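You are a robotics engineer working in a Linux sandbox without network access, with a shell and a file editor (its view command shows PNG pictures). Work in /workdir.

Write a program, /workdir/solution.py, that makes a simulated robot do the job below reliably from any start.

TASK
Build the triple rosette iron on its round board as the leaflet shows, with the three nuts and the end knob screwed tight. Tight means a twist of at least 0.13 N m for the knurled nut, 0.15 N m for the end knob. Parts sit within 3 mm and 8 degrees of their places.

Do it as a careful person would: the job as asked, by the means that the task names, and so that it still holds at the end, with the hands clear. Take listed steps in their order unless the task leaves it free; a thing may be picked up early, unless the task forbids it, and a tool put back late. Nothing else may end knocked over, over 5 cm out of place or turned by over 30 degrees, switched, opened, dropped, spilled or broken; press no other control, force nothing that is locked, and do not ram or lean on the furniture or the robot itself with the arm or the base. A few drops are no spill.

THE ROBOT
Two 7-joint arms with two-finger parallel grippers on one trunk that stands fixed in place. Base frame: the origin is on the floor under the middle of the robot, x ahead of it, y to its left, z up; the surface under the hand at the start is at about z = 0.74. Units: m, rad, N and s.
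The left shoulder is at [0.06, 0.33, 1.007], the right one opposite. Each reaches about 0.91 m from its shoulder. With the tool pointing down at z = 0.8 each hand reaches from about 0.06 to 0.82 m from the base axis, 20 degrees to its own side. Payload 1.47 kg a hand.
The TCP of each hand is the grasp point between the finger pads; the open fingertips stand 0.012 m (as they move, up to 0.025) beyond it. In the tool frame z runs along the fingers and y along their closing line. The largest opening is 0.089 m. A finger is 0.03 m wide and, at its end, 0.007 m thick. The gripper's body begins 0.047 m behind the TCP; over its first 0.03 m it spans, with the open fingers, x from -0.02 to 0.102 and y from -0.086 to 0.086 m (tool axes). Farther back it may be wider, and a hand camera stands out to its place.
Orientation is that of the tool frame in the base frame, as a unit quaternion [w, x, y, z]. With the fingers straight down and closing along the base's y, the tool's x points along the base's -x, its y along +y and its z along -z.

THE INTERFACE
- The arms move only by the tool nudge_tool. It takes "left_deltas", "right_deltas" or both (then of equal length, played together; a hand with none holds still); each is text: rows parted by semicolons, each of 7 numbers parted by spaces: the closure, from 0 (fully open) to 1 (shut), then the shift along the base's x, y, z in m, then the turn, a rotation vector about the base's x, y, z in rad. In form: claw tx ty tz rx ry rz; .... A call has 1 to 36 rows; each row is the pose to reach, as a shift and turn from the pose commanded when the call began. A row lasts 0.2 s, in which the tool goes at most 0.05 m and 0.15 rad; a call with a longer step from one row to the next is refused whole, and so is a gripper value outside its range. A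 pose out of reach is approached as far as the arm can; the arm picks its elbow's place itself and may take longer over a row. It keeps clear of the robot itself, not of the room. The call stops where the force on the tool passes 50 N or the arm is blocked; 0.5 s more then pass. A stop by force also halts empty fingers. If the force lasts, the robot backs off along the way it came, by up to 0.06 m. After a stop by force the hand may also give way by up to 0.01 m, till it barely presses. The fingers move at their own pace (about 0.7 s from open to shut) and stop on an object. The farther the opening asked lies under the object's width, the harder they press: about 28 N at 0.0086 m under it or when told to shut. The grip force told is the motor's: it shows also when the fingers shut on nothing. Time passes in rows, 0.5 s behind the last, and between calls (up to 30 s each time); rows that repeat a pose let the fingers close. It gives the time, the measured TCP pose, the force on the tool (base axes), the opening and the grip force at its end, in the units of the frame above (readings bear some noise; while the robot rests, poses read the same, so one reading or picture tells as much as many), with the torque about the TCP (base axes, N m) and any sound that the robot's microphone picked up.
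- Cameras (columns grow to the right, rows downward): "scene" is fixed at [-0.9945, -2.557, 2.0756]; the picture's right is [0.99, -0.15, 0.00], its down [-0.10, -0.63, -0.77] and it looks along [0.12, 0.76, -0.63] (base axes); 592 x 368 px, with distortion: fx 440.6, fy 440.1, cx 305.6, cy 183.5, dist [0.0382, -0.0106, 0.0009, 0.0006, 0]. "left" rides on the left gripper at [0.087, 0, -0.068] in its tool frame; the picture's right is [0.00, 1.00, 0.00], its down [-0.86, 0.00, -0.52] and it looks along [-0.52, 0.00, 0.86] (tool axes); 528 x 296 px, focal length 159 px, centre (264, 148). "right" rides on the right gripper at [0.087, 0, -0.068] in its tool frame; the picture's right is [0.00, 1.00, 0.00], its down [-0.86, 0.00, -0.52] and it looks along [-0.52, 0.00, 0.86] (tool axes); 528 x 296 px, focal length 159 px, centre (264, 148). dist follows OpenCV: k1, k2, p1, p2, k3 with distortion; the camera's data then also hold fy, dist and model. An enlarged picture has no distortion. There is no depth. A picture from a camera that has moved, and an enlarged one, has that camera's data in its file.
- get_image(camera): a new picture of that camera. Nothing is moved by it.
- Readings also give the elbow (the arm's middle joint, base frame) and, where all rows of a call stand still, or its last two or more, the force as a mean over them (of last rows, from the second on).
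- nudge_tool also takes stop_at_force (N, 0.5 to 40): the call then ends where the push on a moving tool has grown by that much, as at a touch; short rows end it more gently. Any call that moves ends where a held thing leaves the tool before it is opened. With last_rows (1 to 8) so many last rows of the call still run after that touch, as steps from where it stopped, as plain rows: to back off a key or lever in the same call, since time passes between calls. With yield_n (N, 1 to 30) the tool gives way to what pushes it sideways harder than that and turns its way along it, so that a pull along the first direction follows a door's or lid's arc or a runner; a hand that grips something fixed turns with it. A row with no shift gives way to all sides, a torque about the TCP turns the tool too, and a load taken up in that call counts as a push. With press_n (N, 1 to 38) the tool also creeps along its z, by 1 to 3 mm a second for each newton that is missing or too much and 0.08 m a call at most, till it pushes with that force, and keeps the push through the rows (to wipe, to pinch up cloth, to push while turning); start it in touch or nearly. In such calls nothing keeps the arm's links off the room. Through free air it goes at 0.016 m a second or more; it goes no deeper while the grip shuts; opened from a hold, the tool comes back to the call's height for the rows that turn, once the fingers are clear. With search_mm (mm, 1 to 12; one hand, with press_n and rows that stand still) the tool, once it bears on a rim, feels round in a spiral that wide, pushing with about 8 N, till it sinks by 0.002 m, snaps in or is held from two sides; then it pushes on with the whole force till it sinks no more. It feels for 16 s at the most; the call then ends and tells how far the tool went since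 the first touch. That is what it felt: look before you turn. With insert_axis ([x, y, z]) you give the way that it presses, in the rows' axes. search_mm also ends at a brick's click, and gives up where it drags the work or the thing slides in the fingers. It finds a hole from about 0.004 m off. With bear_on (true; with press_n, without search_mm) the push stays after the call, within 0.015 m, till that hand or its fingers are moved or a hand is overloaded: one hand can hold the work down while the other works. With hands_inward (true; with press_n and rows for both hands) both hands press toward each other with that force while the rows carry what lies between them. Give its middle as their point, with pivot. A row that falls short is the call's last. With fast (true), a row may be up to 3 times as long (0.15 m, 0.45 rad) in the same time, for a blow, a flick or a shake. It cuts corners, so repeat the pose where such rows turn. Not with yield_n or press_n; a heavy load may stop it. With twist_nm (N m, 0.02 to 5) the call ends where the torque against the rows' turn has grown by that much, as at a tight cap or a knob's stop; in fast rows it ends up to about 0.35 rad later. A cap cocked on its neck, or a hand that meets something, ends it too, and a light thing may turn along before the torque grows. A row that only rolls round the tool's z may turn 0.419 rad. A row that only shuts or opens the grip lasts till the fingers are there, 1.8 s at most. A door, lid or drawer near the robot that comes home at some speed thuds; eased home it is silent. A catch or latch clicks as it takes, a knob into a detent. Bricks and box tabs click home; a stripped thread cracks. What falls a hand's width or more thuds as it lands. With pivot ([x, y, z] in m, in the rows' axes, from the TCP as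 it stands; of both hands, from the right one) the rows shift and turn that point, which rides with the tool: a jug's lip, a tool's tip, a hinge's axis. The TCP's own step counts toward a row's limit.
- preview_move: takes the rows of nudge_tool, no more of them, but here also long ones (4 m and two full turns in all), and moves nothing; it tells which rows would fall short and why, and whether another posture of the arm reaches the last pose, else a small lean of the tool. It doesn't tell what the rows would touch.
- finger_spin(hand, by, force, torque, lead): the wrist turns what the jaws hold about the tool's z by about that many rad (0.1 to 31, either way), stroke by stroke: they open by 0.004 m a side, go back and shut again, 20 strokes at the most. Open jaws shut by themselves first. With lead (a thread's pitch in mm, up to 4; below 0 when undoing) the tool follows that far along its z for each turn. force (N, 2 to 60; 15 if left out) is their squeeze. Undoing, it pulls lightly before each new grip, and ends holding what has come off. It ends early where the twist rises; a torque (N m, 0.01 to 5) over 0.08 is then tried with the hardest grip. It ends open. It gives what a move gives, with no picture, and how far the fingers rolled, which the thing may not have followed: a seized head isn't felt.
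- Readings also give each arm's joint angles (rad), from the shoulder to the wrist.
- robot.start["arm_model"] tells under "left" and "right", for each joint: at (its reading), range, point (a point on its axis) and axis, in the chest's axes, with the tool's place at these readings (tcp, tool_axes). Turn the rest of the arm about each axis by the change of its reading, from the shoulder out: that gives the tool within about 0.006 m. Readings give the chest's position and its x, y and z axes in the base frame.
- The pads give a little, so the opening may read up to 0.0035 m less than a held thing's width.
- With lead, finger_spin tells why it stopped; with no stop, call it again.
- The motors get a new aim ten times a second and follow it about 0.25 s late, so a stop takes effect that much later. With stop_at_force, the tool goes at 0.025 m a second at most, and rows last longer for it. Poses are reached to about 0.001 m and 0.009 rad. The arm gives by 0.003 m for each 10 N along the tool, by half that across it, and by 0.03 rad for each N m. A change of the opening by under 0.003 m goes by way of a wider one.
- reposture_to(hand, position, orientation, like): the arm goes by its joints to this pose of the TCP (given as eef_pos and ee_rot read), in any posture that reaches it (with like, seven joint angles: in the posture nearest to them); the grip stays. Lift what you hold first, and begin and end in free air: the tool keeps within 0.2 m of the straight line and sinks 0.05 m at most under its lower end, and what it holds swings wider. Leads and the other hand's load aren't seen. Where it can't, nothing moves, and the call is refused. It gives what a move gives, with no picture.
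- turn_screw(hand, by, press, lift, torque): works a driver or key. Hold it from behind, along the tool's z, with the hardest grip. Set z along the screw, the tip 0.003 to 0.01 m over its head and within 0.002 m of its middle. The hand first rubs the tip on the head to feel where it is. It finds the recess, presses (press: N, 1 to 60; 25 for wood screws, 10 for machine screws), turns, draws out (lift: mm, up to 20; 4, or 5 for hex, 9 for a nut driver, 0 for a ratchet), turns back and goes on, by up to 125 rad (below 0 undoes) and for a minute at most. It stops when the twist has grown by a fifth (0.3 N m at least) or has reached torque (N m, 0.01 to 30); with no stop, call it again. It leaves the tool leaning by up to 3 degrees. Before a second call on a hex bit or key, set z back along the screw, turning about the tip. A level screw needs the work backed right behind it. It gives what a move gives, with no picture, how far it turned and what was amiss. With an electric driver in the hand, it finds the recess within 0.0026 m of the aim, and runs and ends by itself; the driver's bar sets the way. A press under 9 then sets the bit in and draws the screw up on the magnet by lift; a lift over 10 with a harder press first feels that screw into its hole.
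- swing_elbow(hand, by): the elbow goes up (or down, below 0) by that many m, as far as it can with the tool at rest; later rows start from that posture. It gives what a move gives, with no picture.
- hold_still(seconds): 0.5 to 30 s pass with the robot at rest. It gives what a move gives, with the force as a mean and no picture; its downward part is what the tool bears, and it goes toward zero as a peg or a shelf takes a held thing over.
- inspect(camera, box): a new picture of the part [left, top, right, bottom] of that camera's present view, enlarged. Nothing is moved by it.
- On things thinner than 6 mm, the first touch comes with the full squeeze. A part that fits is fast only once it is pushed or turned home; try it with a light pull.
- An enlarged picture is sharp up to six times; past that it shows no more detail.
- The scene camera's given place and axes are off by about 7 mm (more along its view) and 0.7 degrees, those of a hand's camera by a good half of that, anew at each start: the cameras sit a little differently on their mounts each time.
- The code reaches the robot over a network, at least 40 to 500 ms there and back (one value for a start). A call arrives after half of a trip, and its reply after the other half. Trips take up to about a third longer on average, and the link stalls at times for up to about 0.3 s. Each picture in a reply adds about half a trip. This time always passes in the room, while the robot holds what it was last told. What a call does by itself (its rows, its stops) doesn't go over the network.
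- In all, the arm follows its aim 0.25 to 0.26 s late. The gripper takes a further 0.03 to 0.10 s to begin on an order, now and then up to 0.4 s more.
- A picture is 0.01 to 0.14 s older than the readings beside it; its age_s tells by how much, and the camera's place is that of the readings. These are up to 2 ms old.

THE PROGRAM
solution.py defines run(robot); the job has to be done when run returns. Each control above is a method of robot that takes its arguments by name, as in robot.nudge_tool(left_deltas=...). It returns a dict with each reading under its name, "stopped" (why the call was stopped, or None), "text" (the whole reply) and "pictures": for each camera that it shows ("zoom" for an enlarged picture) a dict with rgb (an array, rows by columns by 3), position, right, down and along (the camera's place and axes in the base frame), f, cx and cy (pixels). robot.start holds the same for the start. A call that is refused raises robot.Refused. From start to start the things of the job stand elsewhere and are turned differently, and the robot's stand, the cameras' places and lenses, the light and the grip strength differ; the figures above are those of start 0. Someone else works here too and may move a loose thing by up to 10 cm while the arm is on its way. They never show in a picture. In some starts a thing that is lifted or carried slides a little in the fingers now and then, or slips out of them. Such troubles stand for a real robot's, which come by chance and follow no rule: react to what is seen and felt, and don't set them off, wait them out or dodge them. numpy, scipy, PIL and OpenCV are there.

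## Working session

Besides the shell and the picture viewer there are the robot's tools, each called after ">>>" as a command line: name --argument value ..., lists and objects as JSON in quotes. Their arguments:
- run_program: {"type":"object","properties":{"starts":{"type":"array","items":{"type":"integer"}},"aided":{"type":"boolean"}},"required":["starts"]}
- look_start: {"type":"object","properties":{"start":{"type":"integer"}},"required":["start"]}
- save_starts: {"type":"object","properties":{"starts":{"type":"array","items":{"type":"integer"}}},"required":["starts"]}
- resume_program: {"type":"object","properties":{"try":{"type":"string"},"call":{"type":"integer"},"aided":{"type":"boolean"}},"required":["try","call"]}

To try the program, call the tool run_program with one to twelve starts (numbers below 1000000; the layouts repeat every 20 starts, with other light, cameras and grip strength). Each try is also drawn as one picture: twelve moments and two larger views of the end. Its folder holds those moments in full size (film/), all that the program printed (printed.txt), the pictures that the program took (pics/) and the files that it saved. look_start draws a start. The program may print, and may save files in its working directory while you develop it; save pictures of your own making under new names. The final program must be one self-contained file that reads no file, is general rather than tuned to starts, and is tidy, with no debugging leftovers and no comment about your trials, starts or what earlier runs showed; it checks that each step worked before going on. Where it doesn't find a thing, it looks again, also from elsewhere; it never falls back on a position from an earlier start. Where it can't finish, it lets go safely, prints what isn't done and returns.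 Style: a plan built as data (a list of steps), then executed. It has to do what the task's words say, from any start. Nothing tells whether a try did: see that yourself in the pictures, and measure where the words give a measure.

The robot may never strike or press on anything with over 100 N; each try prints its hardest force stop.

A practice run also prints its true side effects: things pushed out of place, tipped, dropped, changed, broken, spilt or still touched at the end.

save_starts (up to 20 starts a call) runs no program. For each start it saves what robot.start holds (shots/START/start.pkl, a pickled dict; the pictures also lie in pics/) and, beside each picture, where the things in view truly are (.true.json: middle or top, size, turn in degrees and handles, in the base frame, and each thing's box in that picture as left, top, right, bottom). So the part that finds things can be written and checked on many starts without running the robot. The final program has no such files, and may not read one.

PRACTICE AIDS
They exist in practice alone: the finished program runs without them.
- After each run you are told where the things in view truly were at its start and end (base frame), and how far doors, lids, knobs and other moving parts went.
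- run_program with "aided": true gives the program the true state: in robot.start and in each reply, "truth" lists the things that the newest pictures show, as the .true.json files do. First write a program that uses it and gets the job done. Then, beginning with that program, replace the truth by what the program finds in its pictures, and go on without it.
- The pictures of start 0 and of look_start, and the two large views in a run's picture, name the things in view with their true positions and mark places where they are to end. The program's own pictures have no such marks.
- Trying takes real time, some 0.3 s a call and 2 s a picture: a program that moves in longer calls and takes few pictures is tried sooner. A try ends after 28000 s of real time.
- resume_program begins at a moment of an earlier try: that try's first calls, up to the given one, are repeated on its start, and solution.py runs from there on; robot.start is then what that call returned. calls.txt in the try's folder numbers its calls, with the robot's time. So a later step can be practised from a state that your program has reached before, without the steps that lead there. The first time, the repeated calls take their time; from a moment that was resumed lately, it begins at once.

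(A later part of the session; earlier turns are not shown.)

```bash
cd /workdir/dev/src; cat 50_hand.py 55_strokes.py 60_bench.py
```

```text
# ------------------------------------------------------------------ the hands

WRIST_POINTS = filled([[(-0.05, 0.05)] * 3], [0.05] * 3)


def thinned(path):
    """The path after its first pose, without the poses that a row can pass over."""
    kept = path[:1]
    for pose, following in zip(path[1:], path[2:]):
        ahead, aside = following[:3, 3] - kept[-1][:3, 3], pose[:3, 3] - kept[-1][:3, 3]
        straight = np.linalg.norm(np.cross(unit(ahead), aside)) < 2 * MM
        if not straight or np.linalg.norm(ahead) > 0.042 or np.linalg.norm(rotvec_between(kept[-1], following)) > 0.14:
            kept.append(pose)
    return kept[1:] + path[-1:]


class Hand:
    """One arm with its gripper and camera."""

    def __init__(self, robot, side):
        self.robot, self.side = robot, side
        self.mount = NOMINAL_MOUNT.copy()
        self.closure = 0.0
        self.held, self.inside = None, np.eye(4)
        self.read(robot.start)
        model = robot.start["arm_model"][side]
        joints = np.array(model["point"])
        self.shoulder = joints[1] + robot.start["chest position"]
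        self.outward = np.sign(self.shoulder[1])
        self.arm_length = np.linalg.norm(joints[3] - joints[1]) + np.linalg.norm(joints[4] - joints[3])
        wrist = np.array(model["tcp"]) - joints[5]
        self.hand_length = wrist @ model["tool_axes"][2]
        self.wrist_offset = np.sqrt(wrist @ wrist - self.hand_length ** 2)
        self.roll_sign = -np.sign(np.dot(model["axis"][6], model["tool_axes"][2]))
        self.roll_limit = model["range"][6][1]

    def read(self, reply):
        w, x, y, z = reply[self.side + "_ee_rot"]
        self.pose = make_pose(reply[self.side + "_eef_pos"], Rotation.from_quat([x, y, z, w]).as_rotvec())
        self.opening = reply[self.side + "_width"]
        self.joints = reply[self.side + "_joint angles"]
        self.force = np.array(reply.get(self.side + "_mean force", reply[self.side + "_ft_force"]))
        self.reply = reply
        return reply

    # -- what the arm can reach

    def azimuth(self, pose):
        x, y = pose[:2, 3] - self.shoulder[:2]
        return np.arctan2(y, x)

    def wrist(self, pose):
        axis = pose[:3, 2]
        back = pose[:3, 3] - self.hand_length * axis
        away = back - self.shoulder
        return back - self.wrist_offset * unit(away - (away @ axis) * axis)

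    def spare_reach(self, pose):
        return self.arm_length - np.linalg.norm(self.wrist(pose) - self.shoulder)

    def roll_at(self, pose):
        """The wrist's last joint at a pose. The elbow's share in it is known only where the hand is."""
        def plain(pose):
            return self.roll_sign * (yaw_of(pose) - self.azimuth(pose) - np.pi)

        return wrap(plain(pose) + (self.joints[6] - plain(self.pose)) * (apart(pose, self.pose) < 0.06))

    def reaches(self, pose, spare_roll=0.6):
        return 0.012 < self.spare_reach(pose) < 0.45 and abs(self.roll_at(pose)) < self.roll_limit - spare_roll

    def eased(self, pose):
        """The pose, turned away from the end of the wrist's roll."""
        roll = self.roll_at(pose)
        return turned(pose, self.roll_sign * (np.clip(roll, -2.4, 2.4) - roll))

    def drawn_in(self, pose):
        """The pose, moved toward the shoulder as far as the arm needs."""
        for _ in range(40):
            if self.spare_reach(pose) > 0.008:
                break
            pose = shifted(pose, *-0.006 * direction(self.azimuth(pose)))
        return pose

    def yaw_change(self, goal):
        """The turn to the goal's yaw, the way round that the wrist allows."""
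        roll = self.joints[6] - self.roll_sign * wrap(self.azimuth(goal) - self.azimuth(self.pose))
        return self.roll_sign * (wrap(roll + self.roll_sign * (yaw_of(goal) - yaw_of(self.pose))) - roll)

    def points(self, pose, opening):
        """Points that fill the hand and the wrist at this pose."""
        return np.vstack([apply(pose, gripper_points(round(opening, 3))), self.wrist(pose) + WRIST_POINTS])

    def points_with_load(self, pose):
        points = [self.points(pose, self.opening)]
        if self.held:
            base = [(*share * point, 0) for point in arc(self.held.shape.radius)[::4] for share in (0.4, 0.7, 1)]
            points.append(apply(pose @ self.inside, base))
        return np.vstack(points)

    # -- moving

    def send(self, rows, **options):
        """Play rows of (shift, turn) or (shift, turn, closure); a part that leaves the fingers is noticed."""
        text = "; ".join(" ".join(f"{value:.5f}" for value in (*(row[2:] or [self.closure]), *row[0], *row[1]))
                         for row in rows)
        try:
            self.read(self.robot.nudge_tool(**{self.side + "_deltas": text}, **options))
        except self.robot.Refused as refusal:
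            raise Trouble(f"the {self.side} hand's move was refused: {refusal}") from refusal
        if self.held and not self.grips(self.held.shape):
            part, self.held = self.held, None
            part.pose, part.seat = self.pose @ self.inside, None
            note("LOST", part.shape.name, part.pose[:3, 3], self.opening, self.reply["stopped"])
            raise Moved(part)
        return self.reply

    def grips(self, shape):
        return abs(self.opening - shape.width) < 0.004

    @staticmethod
    def line(start, goal, turn=None, step=0.04):
        """Poses along a straight line, each a row's step from the last."""
        if turn is None:
            turn = wrap(yaw_of(goal) - yaw_of(start))
        shift, rest = goal[:3, 3] - start[:3, 3], rotvec_between(turned(start, turn), goal)
        rest = upright(yaw=-turn)[:3, :3] @ rest
        count = int(max(np.linalg.norm(shift) / step, np.hypot(turn, np.linalg.norm(rest)) / 0.135)) + 1
        poses = []
        for share in np.arange(1, count + 1) / count:
            pose = upright(yaw=turn * share) @ make_pose(rotvec=rest * share) @ start
            pose[:3, 3] = start[:3, 3] + shift * share
            poses.append(pose)
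        return poses

    def follow(self, path, rest=3, **options):
        """Go through the poses and rest at the last; tells whether a force stopped the hand."""
        path, aim = list(path) + [path[-1]] * rest, self.pose
        while path:
            count = 1
            while count < min(36, len(path)) and np.linalg.norm(rotvec_between(aim, path[count])) < 2.9:
                count += 1
            reply = self.send([(pose[:3, 3] - aim[:3, 3], rotvec_between(aim, pose)) for pose in path[:count]],
                              **options)
            if reply["stopped"]:
                note("stopped", reply["stopped"][:150])
                return True
            aim, path = path[count - 1], path[count:]
            if "out of reach" in reply["text"] and np.abs(self.pose - aim).max() > 0.01:
                raise Trouble(f"the {self.side} hand falls short")
        return False

    def go(self, path):
        if self.follow(path):
            raise Trouble(f"the {self.side} hand was stopped on its way: {self.reply['stopped']}")

    def move(self, goal):
        self.go(self.line(self.pose, goal))

    def settle(self, goal):
        """Go to the goal and take out what the arm misses it by."""
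        for _ in range(5):
            self.move(goal)
            if apart(self.pose, goal) < 0.4 * MM and np.linalg.norm(rotvec_between(self.pose, goal)) < 0.008:
                break

    def lower(self, depth, force):
        """Go straight down until a touch; tells whether there was one."""
        return self.follow(self.line(self.pose, shifted(self.pose, z=-depth), step=0.004), rest=2, stop_at_force=force)

    def set_opening(self, opening, rest=2):
        self.closure = float(np.clip(1 - opening / FULL_OPENING, 0, 1))
        self.send([(np.zeros(3), np.zeros(3))] * (1 + rest))

    # -- looking

    def look(self, points):
        """An enlarged picture that holds these points."""
        whole = self.robot.start["pictures"][self.side]
        local = apply(inverse(self.pose @ self.mount), points)
        pixels = np.array([whole["cx"], whole["cy"]]) + whole["f"] * local[:, :2] / np.maximum(local[:, 2:], 0.02)
        low, high = pixels.min(0).clip(0, PICTURE_SIZE), pixels.max(0).clip(0, PICTURE_SIZE)
        size = PICTURE_SIZE * np.clip(((high - low) / PICTURE_SIZE).max(), 1 / 6, 1)
        corner = np.clip((low + high - size) / 2, 0, PICTURE_SIZE - size)
        box = [int(round(value)) for value in (*corner, *(corner + size))]
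        return View(self.robot.inspect(camera=self.side, box=box)["pictures"]["zoom"], self)


# ------------------------------------------------------------------ screwing

PITCH = 0.001
NUT_WINDOW = (0.2, 0.86)  # the rod passes between palm and camera at these angles from the tool's x


def stroke_span(shape):
    return NUT_WINDOW[1] - NUT_WINDOW[0] if shape is NUT else 1.6


def sweep(start, end, pace, depth, closure):
    """Stations (angle, depth, closure) of one sweep of the wrist; the last one is at rest."""
    angles = np.linspace(start, end, int(np.ceil(abs(end - start) / pace)) + 1)
    return [(angle, depth, closure) for angle in (*angles[1:], end)]


class Strokes:
    """Turns a nut or knob as fingers do: shut, turn, open, turn back. A tightening stroke begins at `home`."""

    def __init__(self, hand, home, shape):
        self.hand, self.home = hand, home
        self.span, self.opening = stroke_span(shape), shape.width + 0.009
        self.apart = 1 - self.opening / FULL_OPENING

    def play(self, angle, stations, **options):
        """From this angle on, go through the stations and end with open fingers; tells whether the twist stopped it."""
        hand = self.hand
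        hand.move(turned(self.home, -angle))
        rows = [((0, 0, -depth), (0, 0, -angle), closure) for angle, depth, closure in stations]
        stopped = hand.send(rows, **options)["stopped"]
        note("play", len(stations), options, hand.pose[:3, 3], wrap(yaw_of(self.home) - yaw_of(hand.pose)), hand.reply[hand.side + "_torque"][2], hand.opening, hand.reply[hand.side + "_grip_force"], (stopped or "")[:18], _truth_of(hand))
        if stopped:
            hand.set_opening(self.opening, rest=1)
        return bool(stopped)

    def catch_thread(self):
        """Give the part, still held as it was set on, its first stroke, and let go."""
        hand, axis = self.hand, self.hand.pose @ self.hand.inside
        angles = np.linspace(0, self.span, int(self.span / 0.12) + 2)
        hand.go([shifted(turned(hand.pose, -angle, axis), z=-0.002) for angle in angles])
        hand.held = None
        hand.set_opening(self.opening)

    def run_down(self, angle):
        """Quick strokes, through this angle at most."""
        forth = [(0, 0, 1), *sweep(0, self.span, 0.41, 0, 1), (self.span, 0, self.apart)]
        back = sweep(self.span, 0, 0.41, 0, self.apart)
        left = int(angle / self.span)
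        while left > 0:
            count = min(left, (36 + len(back)) // len(forth + back))
            left -= count
            if self.play(0, (forth + back) * (count - 1) + forth, twist_nm=0.13):
                break

    def turn_lightly(self, angle):
        """Turn by this angle, either way, without bearing down."""
        self.play(max(0, -angle), [(0, 0, 1), *sweep(0, angle, 0.1, 0, 1), (angle, 0, self.apart)])

    def turn_bearing(self, twist, depth, pace):
        """One stroke that bears down, aiming `depth` too low; tells whether it met the twist."""
        return self.play(0, [(0, 0, 1), (0, depth, 1), (0, depth, 1), *sweep(0, self.span, pace, depth, 1),
                             (self.span, 0, 1), (self.span, 0, 1), (self.span, 0, self.apart)], twist_nm=twist)

# ------------------------------------------------------------------ getting about and finding things

SURVEYS = [{"left": (0.05, 0.22, 0.39), "right": (-0.12, -0.29, -0.46)},
           {"left": (-0.03, 0.14, 0.31), "right": (-0.04, -0.21, -0.38, -0.55)}]
# Yaw from the arm's direction, lean, distance, and how far the camera aims beside the board's middle.
CALIBRATION_VIEWS = [(1.8, 0.0, 0.2, 0.0), (1.9, 0.5, 0.19, 0.05), (3.1, 0.0, 0.17, -0.03),
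                     (3.2, 0.5, 0.3, 0.0), (4.4, 0.4, 0.2, -0.06), (4.5, 0.0, 0.25, 0.06)]
IN_FINGERS = np.array([3 * MM, 0.5 * MM, 3 * MM, 0.01, 0.06, 0.02])
MARGIN = 0.022


def seen_from(point, yaw, lean, distance):
    """The tool's pose whose camera looks at the point from that distance."""
    pose = tool_pose((0, 0, 0), yaw, lean)
    return shifted(pose, *point - apply(pose @ NOMINAL_MOUNT, (0, 0, distance)))


class Bench:
    """The two hands and what they know of the table. One hand works while the other is parked."""

    def __init__(self, robot):
        self.hands = [Hand(robot, side) for side in ("left", "right")]
        self.scene = Scene(table=0.74)
        self.board, self.overview = self.scene.board, []

    def lift_needed(self, hand, pose):
        return self.scene.lift_needed(hand.points_with_load(pose), MARGIN, [hand.held])

    def cleared(self, hand, pose):
        """The pose, raised clear of all things and drawn within reach."""
        for _ in range(2):
            pose = hand.drawn_in(shifted(pose, z=self.lift_needed(hand, pose)))
        return pose

    def route(self, hand, goal):
        """A path to the goal that rises as far as the things in between ask for."""
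        line = [hand.pose] + hand.line(hand.pose, goal, hand.yaw_change(goal), 0.03)
        heights = ndimage.maximum_filter1d([self.cleared(hand, pose)[2, 3] for pose in line], 3)
        heights = np.minimum(np.maximum.accumulate(heights), np.maximum.accumulate(heights[::-1])[::-1])
        corners = [hand.pose] + [shifted(pose, z=height - pose[2, 3]) for pose, height in zip(line, heights)] + [goal]
        path = [hand.drawn_in(pose) for start, end in zip(corners, corners[1:]) for pose in hand.line(start, end, step=0.025)]
        return thinned([hand.pose] + path)

    def park(self, hand):
        parked = tool_pose((0.28, 0.48 * hand.outward, 1.1), hand.outward * np.pi / 2)
        if apart(hand.pose, parked) > 0.05:
            hand.go(self.route(hand, parked))

    def travel(self, hand, goal):
        for other in self.hands:
            if other is not hand:
                self.park(other)
        hand.go(self.route(hand, goal))

    def rise(self, hand, height):
        """Go straight up to this height over the table."""
        goal = shifted(hand.pose, z=max(0, self.scene.table + height - hand.pose[2, 3]))
        hand.go([hand.drawn_in(pose) for pose in hand.line(hand.pose, goal, step=0.025)])

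    def survey(self):
        """Look over the table, strip by strip, and again from other places while parts are missing."""
        views = self.overview = []
        for hand in self.hands:
            self.rise(hand, 0.3)
        for strips in SURVEYS:
            for hand in self.hands:
                for y in strips[hand.side]:
                    self.travel(hand, tool_pose((0.52, y + 0.05 * hand.outward, 1.07), hand.outward * np.pi / 2, 0.35))
                    views += [hand.look([(x, y + side, self.scene.table) for x in half for side in (-0.15, 0.15)])
                              for half in ((0.16, 0.68), (0.46, 0.98))]
            self.scene.find_missing(views)
            self.scene.map_clutter(views)
            if not self.scene.missing():
                return
        raise Trouble("not found: " + ", ".join(part.shape.name for part in self.scene.missing()))

    def find_again(self, part):
        """Look for a part around the place where it was, from three sides, and then all over the table."""
        centre = np.array([*part.pose[:2, 3], self.scene.table])
        around = centre + filled([[(-0.11, 0.11), (-0.11, 0.11), (0, 0)]], (1, 1, 1)) * (1 + part.shape.radius / 0.11)
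        hand = min(self.hands, key=lambda hand: apart(hand.pose, part.pose))
        part.pose = None
        self.rise(hand, 0.22)
        for turn in (3.1, 2.0, 4.2):
            yaw = hand.azimuth(upright(*centre)) + turn
            self.travel(hand, self.cleared(hand, seen_from(centre, yaw, 0.35, 0.34)))
            self.scene.find_missing([hand.look(around)])
            if part.pose is not None:
                note("found again", part.shape.name, part.pose[:3, 3], yaw_of(part.pose))
                return
        self.survey()

    def calibrate(self):
        """Find the cameras' mounts, the board and the table's height together, from views of the board's outlines."""
        board, matches = self.board, []
        for hand in self.hands[::-1]:
            for turn, lean, distance, beside in CALIBRATION_VIEWS:
                yaw = hand.azimuth(board.pose) + turn
                aim = board.pose[:3, 3] + (*beside * direction(yaw + 1), BOARD_TOP)
                self.travel(hand, self.cleared(hand, seen_from(aim, yaw, lean, distance)))
                view = hand.look(BOARD.box(board.pose, -0.01))
                pose, quality = track(view, BOARD, board.pose, (0.012, 0.012, 0.012, 0.01, 0.01, 0.06))
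                note("calibration view", view.index, quality)
                if quality > 0.6:
                    points, pixels, normals, weights = match_edges(view, edges_at(BOARD.rows, pose), 1.5)
                    matches.append((view, apply(inverse(pose), points), pixels, normals, weights))
        if any(sum(match[0].hand is hand for match in matches) < 4 for hand in self.hands):
            raise Moved(board)
        start = board.pose

        def misfit(values):
            for hand, change in zip(self.hands, values[4:].reshape(2, 6)):
                hand.mount = NOMINAL_MOUNT @ make_pose(change[:3], change[3:])
            board.pose = start @ upright(*values[:4])
            return np.concatenate([((view.project(apply(board.pose, points)) - pixels) * normals).sum(1)
                                   for view, points, pixels, normals, _ in matches])

        values, weights = np.zeros(16), np.concatenate([match[4] for match in matches])
        spread = np.array([0.02, 0.02, 0.003, 0.1] + [0.005, 0.005, 0.01, 0.01, 0.01, 0.01] * 2)
        for tolerance in (30, 3, 1):
            values = solve(misfit, values, spread, 0.05 * weights, tolerance)
        error = np.sqrt(np.average(np.minimum(misfit(values) ** 2, 9), weights=weights))
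        note("calibration", len(matches), error, 1000 * values, board.pose[:3, 3], yaw_of(board.pose))
        if error > 1:
            misfit(np.zeros(16))
            raise Moved(board)
        self.scene.table = board.pose[2, 3]
        for part in self.scene.parts[1:]:
            guess = shifted(part.pose, z=self.scene.table - part.pose[2, 3])
            part.pose, _ = track(part.seen_in, part.shape, guess, (0.012, 0.012, 0, 0, 0, 0.05))
        self.scene.map_clutter(self.overview)

    def measure(self, hand, part, spread):
        """Measure a loose part where it should stand."""
        view = hand.look(part.shape.box(part.pose, 0.004 + spread))
        pose, quality = track(view, part.shape, part.pose, (spread, spread, 0, 0, 0, spread / part.shape.radius / 2))
        note("measure", view.index, part.shape.name, quality, pose[:3, 3], yaw_of(pose), 1000 * apart(pose, part.pose))
        if quality < 0.75 * part.shape.least_quality:
            raise Moved(part)
        part.pose = pose

    def measure_board(self, hand):
        """Measure the board by its free outlines and by the moulds and the stem on it."""
        rows = [edges_at(part.shape.rows, part.seat) for part in self.scene.fitted() if part.shape.period]
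        shape = replace(BOARD, rows=np.vstack(rows + MARKS[len(rows):]))
        view = hand.look(shape.box(self.board.pose, -0.005))
        pose, quality = track(view, shape, self.board.pose, (3 * MM, 3 * MM, 0, 0, 0, 0.04))
        note("board", view.index, quality, pose[:3, 3], yaw_of(pose), 1000 * (pose - self.board.pose)[:2, 3])
        if quality < 0.3:
            raise Moved(self.board)
        self.scene.set_board(pose)

    def measure_held(self, hand):
        """Measure the part in the fingers, in case it has slid."""
        shape, guess = hand.held.shape, hand.pose @ hand.inside
        view = hand.look(shape.box(guess, 0.008))
        fits = [track(view, shape, guess, IN_FINGERS * (wide, 1, wide, 1, wide, wide), hand.pose @ upright(z=0.015), 3)
                for wide in (1, 3)]
        pose, quality = fits[fits[1][1] > fits[0][1] + 0.1]
        note("held", view.index, fits[0][1], fits[1][1], 1000 * (inverse(hand.pose) @ pose - hand.inside)[:3, 3], rotvec_between(hand.inside, inverse(hand.pose) @ pose))
        if quality > 0.35:
            hand.inside = inverse(hand.pose) @ pose

    def measure_fitted(self, hand, part):
        """How a part lies off its seat, as a pose in the seat's frame; None if it is not seen there."""
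        seat = self.board.pose @ part.seat
        view = hand.look(part.shape.box(seat, 0.006))
        pose, quality = track(view, part.shape, seat, (2 * MM, 2 * MM, 4 * MM, 0, 0, 0.006 / part.shape.radius))
        offset = inverse(seat) @ pose
        note("fitted", view.index, part.shape.name, quality, 1000 * offset[:3, 3], np.degrees(yaw_of(offset)))
        return offset if quality > 0.28 else None
```

```bash
cd /workdir/dev/src; cat 70_job.py; cd ..; cat build.py rec.py m1.py util.py
```

```text
# ------------------------------------------------------------------ the job

# `seat` is a part's pose on the board, `entry` the height at which it meets the pegs, studs or rod.
Place = namedtuple("Place", "shape seat entry")
Grasp = namedtuple("Grasp", "hand yaw lean")
YAWS = np.arange(24) * TURN / 24
LEANS = (0.0, 0.3, 0.55)
ATTEMPTS = 7


def grasp_pose(shape, pose, yaw, lean):
    """The tool's pose that holds a standing part; leaning, it holds it near the fingertips' lower corner."""
    aside = 0.005 * (lean > 0 and shape.hold < 0.01)
    height = max(shape.hold + 0.006 * np.tan(lean), 0.0035 + (0.015 - aside) * np.sin(lean))
    return tool_pose(pose[:3, 3] + (0, 0, height), yaw, lean) @ upright(aside, 0, -fingertip(shape.width))


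def hover_pose(shape, pose, yaw, lean):
    return shifted(grasp_pose(shape, pose, yaw, lean), z=max(0.05, shape.height - shape.hold + 0.035))


class Job(Bench):
    """Carries out the steps, and tries again after a mishap."""

    def __init__(self, robot):
        super().__init__(robot)
        self.mishaps = []

    # -- choosing how to take and to place a part

    def room(self, hand, pose, opening, without):
        return self.scene.clearance(hand.points(pose, opening), without)

    def strain(self, hand, pose):
        """How awkward a pose is: a turned wrist, a stretched arm, or an attitude that has led to a mishap."""
        repeats = sum(other is hand and np.linalg.norm(rotvec_between(old, pose)) < 0.4 for other, old in self.mishaps)
        return abs(hand.roll_at(pose)) + 20 * max(0, 0.05 - hand.spare_reach(pose)) + 3 * repeats

    def placing(self, hand, part, inside, place):
        """The best way for a hand to put a part, held like this, in its place: (cost, seat), or None."""
        shape, board = part.shape, self.board.pose
        if shape.thread and tilt_of(inside) > 0.25:
            return None
        turns = np.arange(0, TURN - 0.01, shape.period) if shape.period else YAWS
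        passed, span, spare_roll = [part, self.board], stroke_span(shape) if shape.thread else 0, 0.6
        if shape is NUT:
            toward_rod = yaw_of(place.seat) - yaw_of(place.seat @ inverse(inside))
            turns = toward_rod + np.array([NUT_WINDOW[1], -NUT_WINDOW[0]])
            passed, spare_roll = passed + self.scene.fitted(), 0.04
        best = None
        for turn in turns:
            seat = turned(place.seat, turn)
            tool = board @ seat @ inverse(inside)
            poses = [turned(tool, -angle) for angle in np.unique(np.linspace(0, span, 4))]
            above = shifted(tool, z=place.entry - seat[2, 3] + 0.025)
            if all(hand.reaches(pose, spare_roll) for pose in poses + [above]):
                cost = self.strain(hand, turned(above, -span / 2))
                if best is None or cost < best[0]:
                    room = min(self.room(hand, pose, shape.width + 0.012, passed) for pose in poses)
                    cost += 150 * max(0, 0.02 - room)
                    if room > 0.001 and (best is None or cost < best[0]):
                        best = cost, seat
        return best

    def grasping(self, part, place=None):
        """The best grasp of a standing part, if a place is given one that serves to put it there: (cost, grasp), or None."""
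        shape, options = part.shape, []
        for grasp in itertools.starmap(Grasp, itertools.product(self.hands, YAWS, LEANS)):
            pose, hover = (way(shape, part.pose, grasp.yaw, grasp.lean) for way in (grasp_pose, hover_pose))
            if grasp.hand.reaches(pose) and grasp.hand.reaches(hover):
                crossing = max(0, -grasp.hand.outward * pose[1, 3])
                options.append((self.strain(grasp.hand, pose) + 6 * grasp.lean + 3 * crossing, grasp, pose))
        best = np.inf, None
        for cost, grasp, pose in sorted(options, key=lambda option: option[0]):
            if cost >= best[0]:
                break
            room = self.room(grasp.hand, pose, shape.width + 0.02, [part])
            cost += 200 * max(0, 0.02 - room)
            if room > 0.003 and cost < best[0]:
                placing = self.placing(grasp.hand, part, inverse(pose) @ part.pose, place) if place else (0, None)
                if placing and cost + placing[0] < best[0]:
                    best = cost + placing[0], grasp
        return best if best[1] else None

    def spot_for(self, hand, place):
        """A pose on the table for the held part; if a place is given, one from which a hand can take it there."""
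        part = hand.held
        for spot in self.scene.free_spots(part)[:80]:
            for turn in (3.1, 2.3, 3.9):
                pose = upright(*spot, self.scene.table)
                pose = turned(pose, hand.azimuth(pose) + turn - yaw_of(inverse(hand.inside)))
                tool = pose @ inverse(hand.inside)
                if hand.reaches(shifted(tool, z=0.06)) and self.room(hand, tool, part.shape.width + 0.012, [part]) > 0.015:
                    part.pose = pose
                    if not place or self.grasping(part, place):
                        return pose
                    break
        raise Trouble(f"there is no free spot for the {part.shape.name}")

    # -- handling

    def pick(self, part, grasp):
        (hand, yaw, lean), shape = grasp, part.shape
        note("grasp", shape.name, hand.side, yaw, lean)
        self.travel(hand, hover_pose(shape, part.pose, yaw, lean))
        hand.set_opening(shape.width + 0.02)
        self.measure(hand, part, 0.012)
        clear = shape.height - shape.hold + 0.012
        hand.move(shifted(grasp_pose(shape, part.pose, yaw, lean), z=clear))
        self.measure(hand, part, 0.003)
        goal = grasp_pose(shape, part.pose, yaw, lean)
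        hand.settle(shifted(goal, z=clear))
        if hand.lower(hand.pose[2, 3] - goal[2, 3], 5):
            raise Trouble(f"the fingers met something beside the {shape.name}")
        hand.set_opening(max(0, shape.width - 0.009), rest=4)
        note("grip", hand.opening, hand.reply[hand.side + "_grip_force"], 1000 * (hand.pose - goal)[:3, 3])
        try:
            if not hand.grips(shape):
                raise Moved(part)
            self.measure(hand, part, 0.003)
        except Trouble:
            hand.set_opening(shape.width + 0.02)
            raise
        hand.held, hand.inside = part, inverse(hand.pose) @ part.pose

    def release(self, hand):
        part, hand.held = hand.held, None
        hand.set_opening(part.shape.width + 0.012, rest=3)

    def set_aside(self, hand, place=None):
        """Stand the held part on a free spot of the table."""
        part, pose = hand.held, self.spot_for(hand, place)
        note("set aside", part.shape.name, pose[:3, 3])
        self.travel(hand, shifted(pose @ inverse(hand.inside), z=0.025))
        self.measure_held(hand)
        hand.move(shifted(pose @ inverse(hand.inside), z=0.008))
        hand.lower(0.013, 4)
        if (hand.pose @ hand.inside - pose)[2, 3] > 0.004:
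            raise Trouble(f"the {part.shape.name} does not reach the table")
        self.release(hand)
        part.pose = pose

    def fetch(self, place):
        """Get the part for a place into a hand that can put it there, if need be by way of the table."""
        for _ in range(3):
            if not any(hand.held for hand in self.hands):
                loose = [part for part in self.scene.parts if part.shape is place.shape and part.seat is None]
                for aim in (place, None):
                    ways = [(*way, part) for part in loose if (way := self.grasping(part, aim))]
                    if ways:
                        break
                else:
                    raise Trouble(f"no hand can take the {place.shape.name}")
                _, grasp, part = min(ways, key=lambda way: way[0])
                self.pick(part, grasp)
            hand = next(hand for hand in self.hands if hand.held)
            if self.placing(hand, hand.held, hand.inside, place):
                return hand
            self.set_aside(hand, place)
        raise Trouble(f"no hand can put the {place.shape.name} in its place")

    def come_over(self, hand, part, inside, place):
        """Bring the hand over a place, and choose the part's seat there, where the wrist's true roll is known."""
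        for there in (False, True):
            placing = self.placing(hand, part, inside, place)
            if not placing:
                raise Trouble(f"the {hand.side} hand cannot work at the {part.shape.name}'s place")
            if there:
                return placing[1]
            tool = shifted(self.board.pose @ placing[1] @ inverse(inside), z=place.entry - place.seat[2, 3] + 0.024)
            self.travel(hand, self.cleared(hand, hand.eased(tool)))

    def confirm(self, hand, part):
        """Look at a part that was let go, if need be from other sides, and make sure that it sits on its seat."""
        for turn in (None, 3.1, 2.1, 4.1):
            if turn is None:
                hand.move(shifted(hand.pose, z=0.02))
            else:
                side = seen_from(part.pose[:3, 3], hand.azimuth(part.pose) + turn, 0.3, 0.2)
                self.travel(hand, self.cleared(hand, side))
                self.measure_board(hand)
            offset = self.measure_fitted(hand, part)
            if offset is not None and np.abs(offset[:3, 3]).max() < 0.003 and abs(yaw_of(offset)) < 0.135:
                return True
        return False

    # -- the steps

    def fit(self, place):
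        """Bring a part over its place and lower it until it rests; a threaded part stays in the fingers."""
        hand = self.fetch(place)
        part, depth = hand.held, place.entry - place.seat[2, 3]
        seat = self.come_over(hand, part, hand.inside, place)

        def tool_at(gap):
            return shifted(self.board.pose @ seat @ inverse(hand.inside), z=depth + gap)

        self.travel(hand, tool_at(0.024))
        self.measure_board(hand)
        self.measure_held(hand)
        hand.settle(tool_at(0.003))
        touched = hand.lower(depth + 0.008, 6)
        above = (hand.pose @ hand.inside - self.board.pose @ seat)[2, 3]
        note("insert", touched, 1000 * (hand.pose @ hand.inside - self.board.pose @ seat)[:3, 3], hand.force)
        if above > part.shape.thread + 0.0025:
            hand.move(shifted(hand.pose, z=depth + 0.01 - above))
            raise Trouble(f"the {part.shape.name} stops {above / MM:.0f} mm above its seat")
        part.seat, part.pose = seat, self.board.pose @ seat
        if not part.shape.thread:
            self.release(hand)
            if not self.confirm(hand, part):
                part.seat = None
                raise Trouble(f"the {part.shape.name} does not sit on its seat")

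    def strokes_for(self, part, place):
        """The strokes that turn a part on its thread; a hand that is not there yet is brought there."""
        shape = part.shape

        def home(seat, inside):
            return shifted(grasp_pose(shape, self.board.pose @ seat, yaw_of(self.board.pose @ seat @ inverse(inside)), 0), z=MM)

        for hand in self.hands:
            if hand.held:
                return Strokes(hand, home(part.seat, hand.inside), shape)
        inside = inverse(grasp_pose(shape, np.eye(4), 0, 0))
        ways = [(*way, hand) for hand in self.hands if (way := self.placing(hand, part, inside, place))]
        if not ways:
            raise Trouble(f"no hand can turn the {shape.name}")
        hand = min(ways, key=lambda way: way[0])[2]
        seat = self.come_over(hand, part, inside, place)
        self.travel(hand, shifted(home(seat, inside), z=0.04))
        hand.set_opening(shape.width + 0.009)
        self.measure_board(hand)
        hand.settle(shifted(home(seat, inside), z=0.025))
        if hand.lower(0.025, 6):
            raise Trouble(f"the fingers met something beside the {shape.name}")
        return Strokes(hand, home(seat, inside), shape)

    def skew(self, hand, mould):
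        """How far a mould is turned from its outline."""
        offset = self.measure_fitted(hand, mould) if mould else None
        return 0.0 if offset is None else yaw_of(offset) - 0.02

    def screw(self, place):
        """Run a nut or the knob down and tighten it. A nut drags its mould round, so that is set straight first."""
        shape, fitted = place.shape, self.scene.fitted()
        there = [part for part in fitted if apart(part.seat, place.seat) < MM]
        if not any(part.shape is shape for part in there):
            self.fit(place)
            return self.screw(place)
        part = next(part for part in there if part.shape is shape)
        mould = next((part for part in there if part.shape in MOULDS), None)
        strokes = self.strokes_for(part, place)
        hand, snug = strokes.hand, False
        if hand.held:
            strokes.catch_thread()
            strokes.run_down(TURN * (shape.thread / PITCH - 1.2) - strokes.span)
        for _ in range(60):
            skew = self.skew(hand, mould)
            if snug and abs(skew) < 0.08:
                break
            if snug:
                strokes.turn_lightly(-strokes.span)
                snug = False
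            elif abs(skew) > 0.05:
                strokes.turn_lightly(skew - 0.02)
            else:
                snug = strokes.turn_bearing(0.11, 0.007, 0.11)
        else:
            raise Trouble(f"the {shape.name}'s thread does not come to an end")
        if not any(strokes.turn_bearing(shape.torque + extra, 0.004, strokes.span / 16)
                   for extra in (0.08, 0.08, 0.06, 0.045, 0.03)):
            raise Trouble(f"the {shape.name} does not get tight")
        if not (self.confirm(hand, part) and (not mould or self.confirm(hand, mould))):
            raise Trouble(f"the {shape.name} does not sit as it should")

    def carry_out(self, step):
        """Do a step. After a mishap, look for what has moved and go about it in another way."""
        self.mishaps, lost = [], None
        for _ in range(ATTEMPTS):
            try:
                if lost:
                    self.find_again(lost)
                elif self.scene.missing() and self.overview:
                    self.survey()
                return step.action(self, *step.arguments)
            except Moved as moved:
                print(f"{step.name}: {moved}")
                lost = moved.part
            except Trouble as trouble:
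                print(f"{step.name}: {trouble}")
                lost = None
                self.mishaps += [(hand, hand.pose) for hand in self.hands]
        raise Trouble("it went wrong too often")

    def leave(self):
        """Stand down what is still held, and take both hands clear of the work."""
        for hand in self.hands:
            with contextlib.suppress(Trouble):
                if hand.held and hand.held.seat is None:
                    self.set_aside(hand)
            with contextlib.suppress(Trouble):
                if hand.held:
                    hand.lower(hand.pose[2, 3] - self.scene.table, 4)
                    self.release(hand)
                self.park(hand)


# ------------------------------------------------------------------ the plan

Step = namedtuple("Step", "name action arguments", defaults=[()])
STUD_TOP = BOARD_TOP + STUD_HEIGHT
STEM_BASE = BOARD_TOP + HUB_HEIGHT
ROD_TOP = STEM_BASE + STEM_HEIGHT
GUARD_BASE = STEM_BASE + COLLAR_HEIGHT
GRIP_BASE = GUARD_BASE + GUARD.height


def make_plan():
    """The leaflet's steps, in its order."""
    plan = [Step("find the parts", Job.survey), Step("calibrate the hand cameras on the board", Job.calibrate)]
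    for shape, seat in zip(MOULDS, SEATS):
        plan.append(Step(f"set the {shape.name} in its outline", Job.fit, [Place(shape, seat, BOARD.height)]))
    plan.append(Step("set the stem over the three studs", Job.fit, [Place(STEM, upright(z=STEM_BASE), STUD_TOP)]))
    for shape, seat in zip(MOULDS, SEATS):
        place = Place(NUT, shifted(seat, z=HUB_HEIGHT + ARM_THICKNESS), STUD_TOP)
        plan.append(Step(f"screw a nut tight on the {shape.name}'s stud", Job.screw, [place]))
    return plan + [
        Step("slide the heat guard down the rod", Job.fit, [Place(GUARD, upright(z=GUARD_BASE), ROD_TOP)]),
        Step("slide the wooden grip down the rod", Job.fit, [Place(GRIP, upright(z=GRIP_BASE), ROD_TOP)]),
        Step("screw the end knob tight on the rod", Job.screw, [Place(KNOB, upright(z=GRIP_BASE + GRIP.height), ROD_TOP)]),
    ]


def run(robot):
    job, plan = Job(robot), make_plan()
    try:
        while plan:
            job.carry_out(plan[0])
            print("done:", plan.pop(0).name)
    except Trouble as trouble:
        print(f"stopping, as {trouble}; not done: " + "; ".join(step.name for step in plan))
    finally:
        job.leave()
"""build.py main.py [state.pkl] -> solution.py (dev)"""
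import sys,glob,base64,pickle
src=''.join(open(f).read() for f in sorted(glob.glob('/workdir/dev/src/*.py'))).replace('    print("done:", plan','    note("done:", plan').replace('print(f"{step.name}: ','note("TROUBLE", f"{step.name}: ')+open('/workdir/dev/rec.py').read()
if len(sys.argv)>2:
    st=pickle.load(open('/workdir/shots/4/start.pkl','rb'))
    src+='\n_STATE=_pickle.loads(_b64.b64decode(%r))\n'%base64.b64encode(open(sys.argv[2],'rb').read())
    run=sys.argv[2].rsplit('/',1)[0]
    src+='_START=_pickle.loads(_b64.b64decode(%r))\n'%base64.b64encode(open(run+'/start_small.pkl','rb').read())
    print('resume at call',pickle.load(open(sys.argv[2],'rb'))['call'])
else: src+='\n_STATE=None\n'
src+='''
def _begin(robot):
    robot = _Counting(robot)
    if _STATE:
        robot.start = {**_START, **{k: v for k, v in robot.start.items() if k != 'pictures'}}
    small = {k: v for k, v in robot.start.items() if k not in ('truth',)}
    small['pictures'] = {c: {k: v for k, v in p.items() if k != 'rgb'} for c, p in small['pictures'].items()}
    _pickle.dump(small, open('start_small.pkl', 'wb'))
    job = Job(robot)
    if _STATE:
        _load(job, _STATE)
        for h, d in zip(job.hands, _STATE['hands']): h.pose, h.opening, h.joints = d[4:]
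    return robot, job
'''
src+=open(sys.argv[1]).read()
open('/workdir/solution.py','w').write(src); compile(src,'s','exec')

# ---- dev recorder
import pickle as _pickle, base64 as _b64, time as _time
np.set_printoptions(suppress=True, linewidth=200, precision=4)
_VIEWS = []
_CALLS = [0, 0.0, None]
_LOG = open('log.txt', 'a')
def note(*a):
    print(f'[{_CALLS[0]} {_CALLS[1]:.0f}s]', *(round(float(x), 4) if isinstance(x, (float, np.floating)) else x for x in a), file=_LOG, flush=True)
_view_init = View.__init__
def _recording_init(self, picture, hand):
    _view_init(self, picture, hand)
    self.index = len(_VIEWS)
    _VIEWS.append(0)
    with open('views.pkl', 'ab') as f:
        _pickle.dump(dict(picture={k: picture[k] for k in ('rgb', 'f', 'cx', 'cy')}, side=hand.side, pose=hand.pose, opening=hand.opening, mount=hand.mount, t=hand.reply['t'], truth=_CALLS[2], inside=hand.inside, held=hand.held and hand.held.shape.name), f)
View.__init__ = _recording_init
class _Counting:
    def __init__(self, robot): self._r = robot; self.start = robot.start; self.Refused = robot.Refused
    def __getattr__(self, name):
        def call(**k):
            _CALLS[0] += 1
            r = getattr(self._r, name)(**k)
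            _CALLS[1] = r.get('t') or _CALLS[1]; _CALLS[2] = r.get('truth')
            with open('texts.txt', 'a') as f: print(f'#{_CALLS[0]} {name}', {a: (b if len(str(b)) < 90 else '..' + b[-70:]) for a, b in k.items()}, '\n', r['text'], file=f)
            return r
        return call
def _dump(job, tag, nxt=0):
    sc = job.scene
    d = dict(call=_CALLS[0], next=nxt, table=sc.table, clutter=sc.clutter, bare=sc.bare, parts=[(p.shape.name, p.pose, p.seat) for p in sc.parts],
             hands=[(h.mount, h.closure, h.held and sc.parts.index(h.held), h.inside, h.pose, h.opening, h.joints) for h in job.hands])
    _pickle.dump(d, open(f'state_{_CALLS[0]:04d}_{tag}.pkl', 'wb'))
def _load(job, d):
    sc = job.scene; sc.table, sc.clutter, sc.bare = d['table'], d['clutter'], d['bare']
    for part, (n, p, f) in zip(sc.parts, d['parts']): part.pose, part.seat = p, f
    for h, (m, c, k, ins, *_) in zip(job.hands, d['hands']):
        h.mount, h.closure, h.held, h.inside = m, c, (None if k is None else sc.parts[k]), ins
    _CALLS[0] = d['call']
def _truth_of(hand):
    if 'truth' not in hand.reply: return ''
    return [(t['yaw'], t['centre'][2]) for t in hand.robot.get_image(camera=hand.side)['truth'] if t['name'][:5] in ('knurl', 'end k') and np.hypot(*(t['centre'][:2] - hand.pose[:2, 3])) < 0.01]
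_print = print
def print(*a, **k):
    _print(*a, **k)
    if 'file' not in k: note('PRINT', *a)

def run(robot):
    robot, job = _begin(robot)
    plan = make_plan()[_STATE['next'] if _STATE else 0:]
    try:
        while plan:
            job.carry_out(plan[0])
            note("done:", plan.pop(0).name)
            _dump(job, f'next{12 - len(plan)}', 12 - len(plan))
    except Trouble as trouble:
        print(f"stopping, as {trouble}; not done: " + "; ".join(step.name for step in plan))
    finally:
        job.leave()
    if len(job.scene.fitted()) > 3:
        hand = min(job.hands, key=lambda h: apart(upright(*h.shoulder), job.board.pose))
        job.travel(hand, job.cleared(hand, seen_from(job.board.pose[:3, 3] + (0, 0, 0.08), hand.azimuth(job.board.pose) + 3.14, 0.3, 0.3)))
        hand.look(BOARD.box(job.board.pose, 0.03))
import sys,pickle,types,json,glob,os
sys.path.insert(0,'/workdir/dev')
import numpy as np
np.set_printoptions(suppress=True,linewidth=170,precision=3)
S=types.ModuleType('S'); sys.modules['S']=S; exec(compile(''.join(open(f).read() for f in sorted(glob.glob('/workdir/dev/src/*.py'))),'src','exec'),S.__dict__)
globals().update({k:v for k,v in S.__dict__.items() if not k.startswith('__')})
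def mkview(d,mount=None):
    h=types.SimpleNamespace(pose=d['pose'],opening=d['opening'],mount=d['mount'] if mount is None else mount,side=d['side']); v=View(d['picture'],h); v.t=d.get('t'); return v
def records(run):
    out=[]
    with open(f'{run}/views.pkl','rb') as f:
        while True:
            try: out.append(pickle.load(f))
            except EOFError: return out
def views(run): return [mkview(d) for d in records(run)]
def truth(start):
    T={}
    for c in('scene','right','left'):
        for t in json.load(open(f'/workdir/shots/{start%20}/pics/000_{c}.true.json'))['things']: T[(t['name'],tuple(t['centre']))]=t
    return list(T.values())
NAMES={'rosette board':BOARD,'heart batter mould':HEART,'flower batter mould':FLOWER,'clover batter mould':CLOVER,'three-armed stem':STEM,'knurled nut':NUT,'heat guard':GUARD,'wooden grip':GRIP,'end knob':KNOB}
def draw(v,items,text='',k=1):
    im=cv2.resize(v.rgb[...,::-1],None,fx=k,fy=k,interpolation=cv2.INTER_CUBIC).copy()
    for shape,pose in items:
        px=v.project(apply(pose,shape.edges(v,pose)[:,:3])); ok=v.shows(px[None])[0]
        for p,o in zip(px,ok): cv2.circle(im,(int(p[0]*k*16-8),int(p[1]*k*16-8)),14,(0,0,255) if o else (255,0,0),-1,cv2.LINE_AA,4)
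    cv2.putText(im,text,(3,14),0,.45,(0,255,255),1); return im
def tile(ims,cols=3,out='/workdir/dev/t.png',k=1):
    ims=[cv2.resize(i,None,fx=k,fy=k,interpolation=cv2.INTER_AREA) for i in ims]
    while len(ims)%cols: ims.append(ims[0]*0)
    cv2.imwrite(out,np.vstack([np.hstack(ims[i:i+cols]) for i in range(0,len(ims),cols)]))
```

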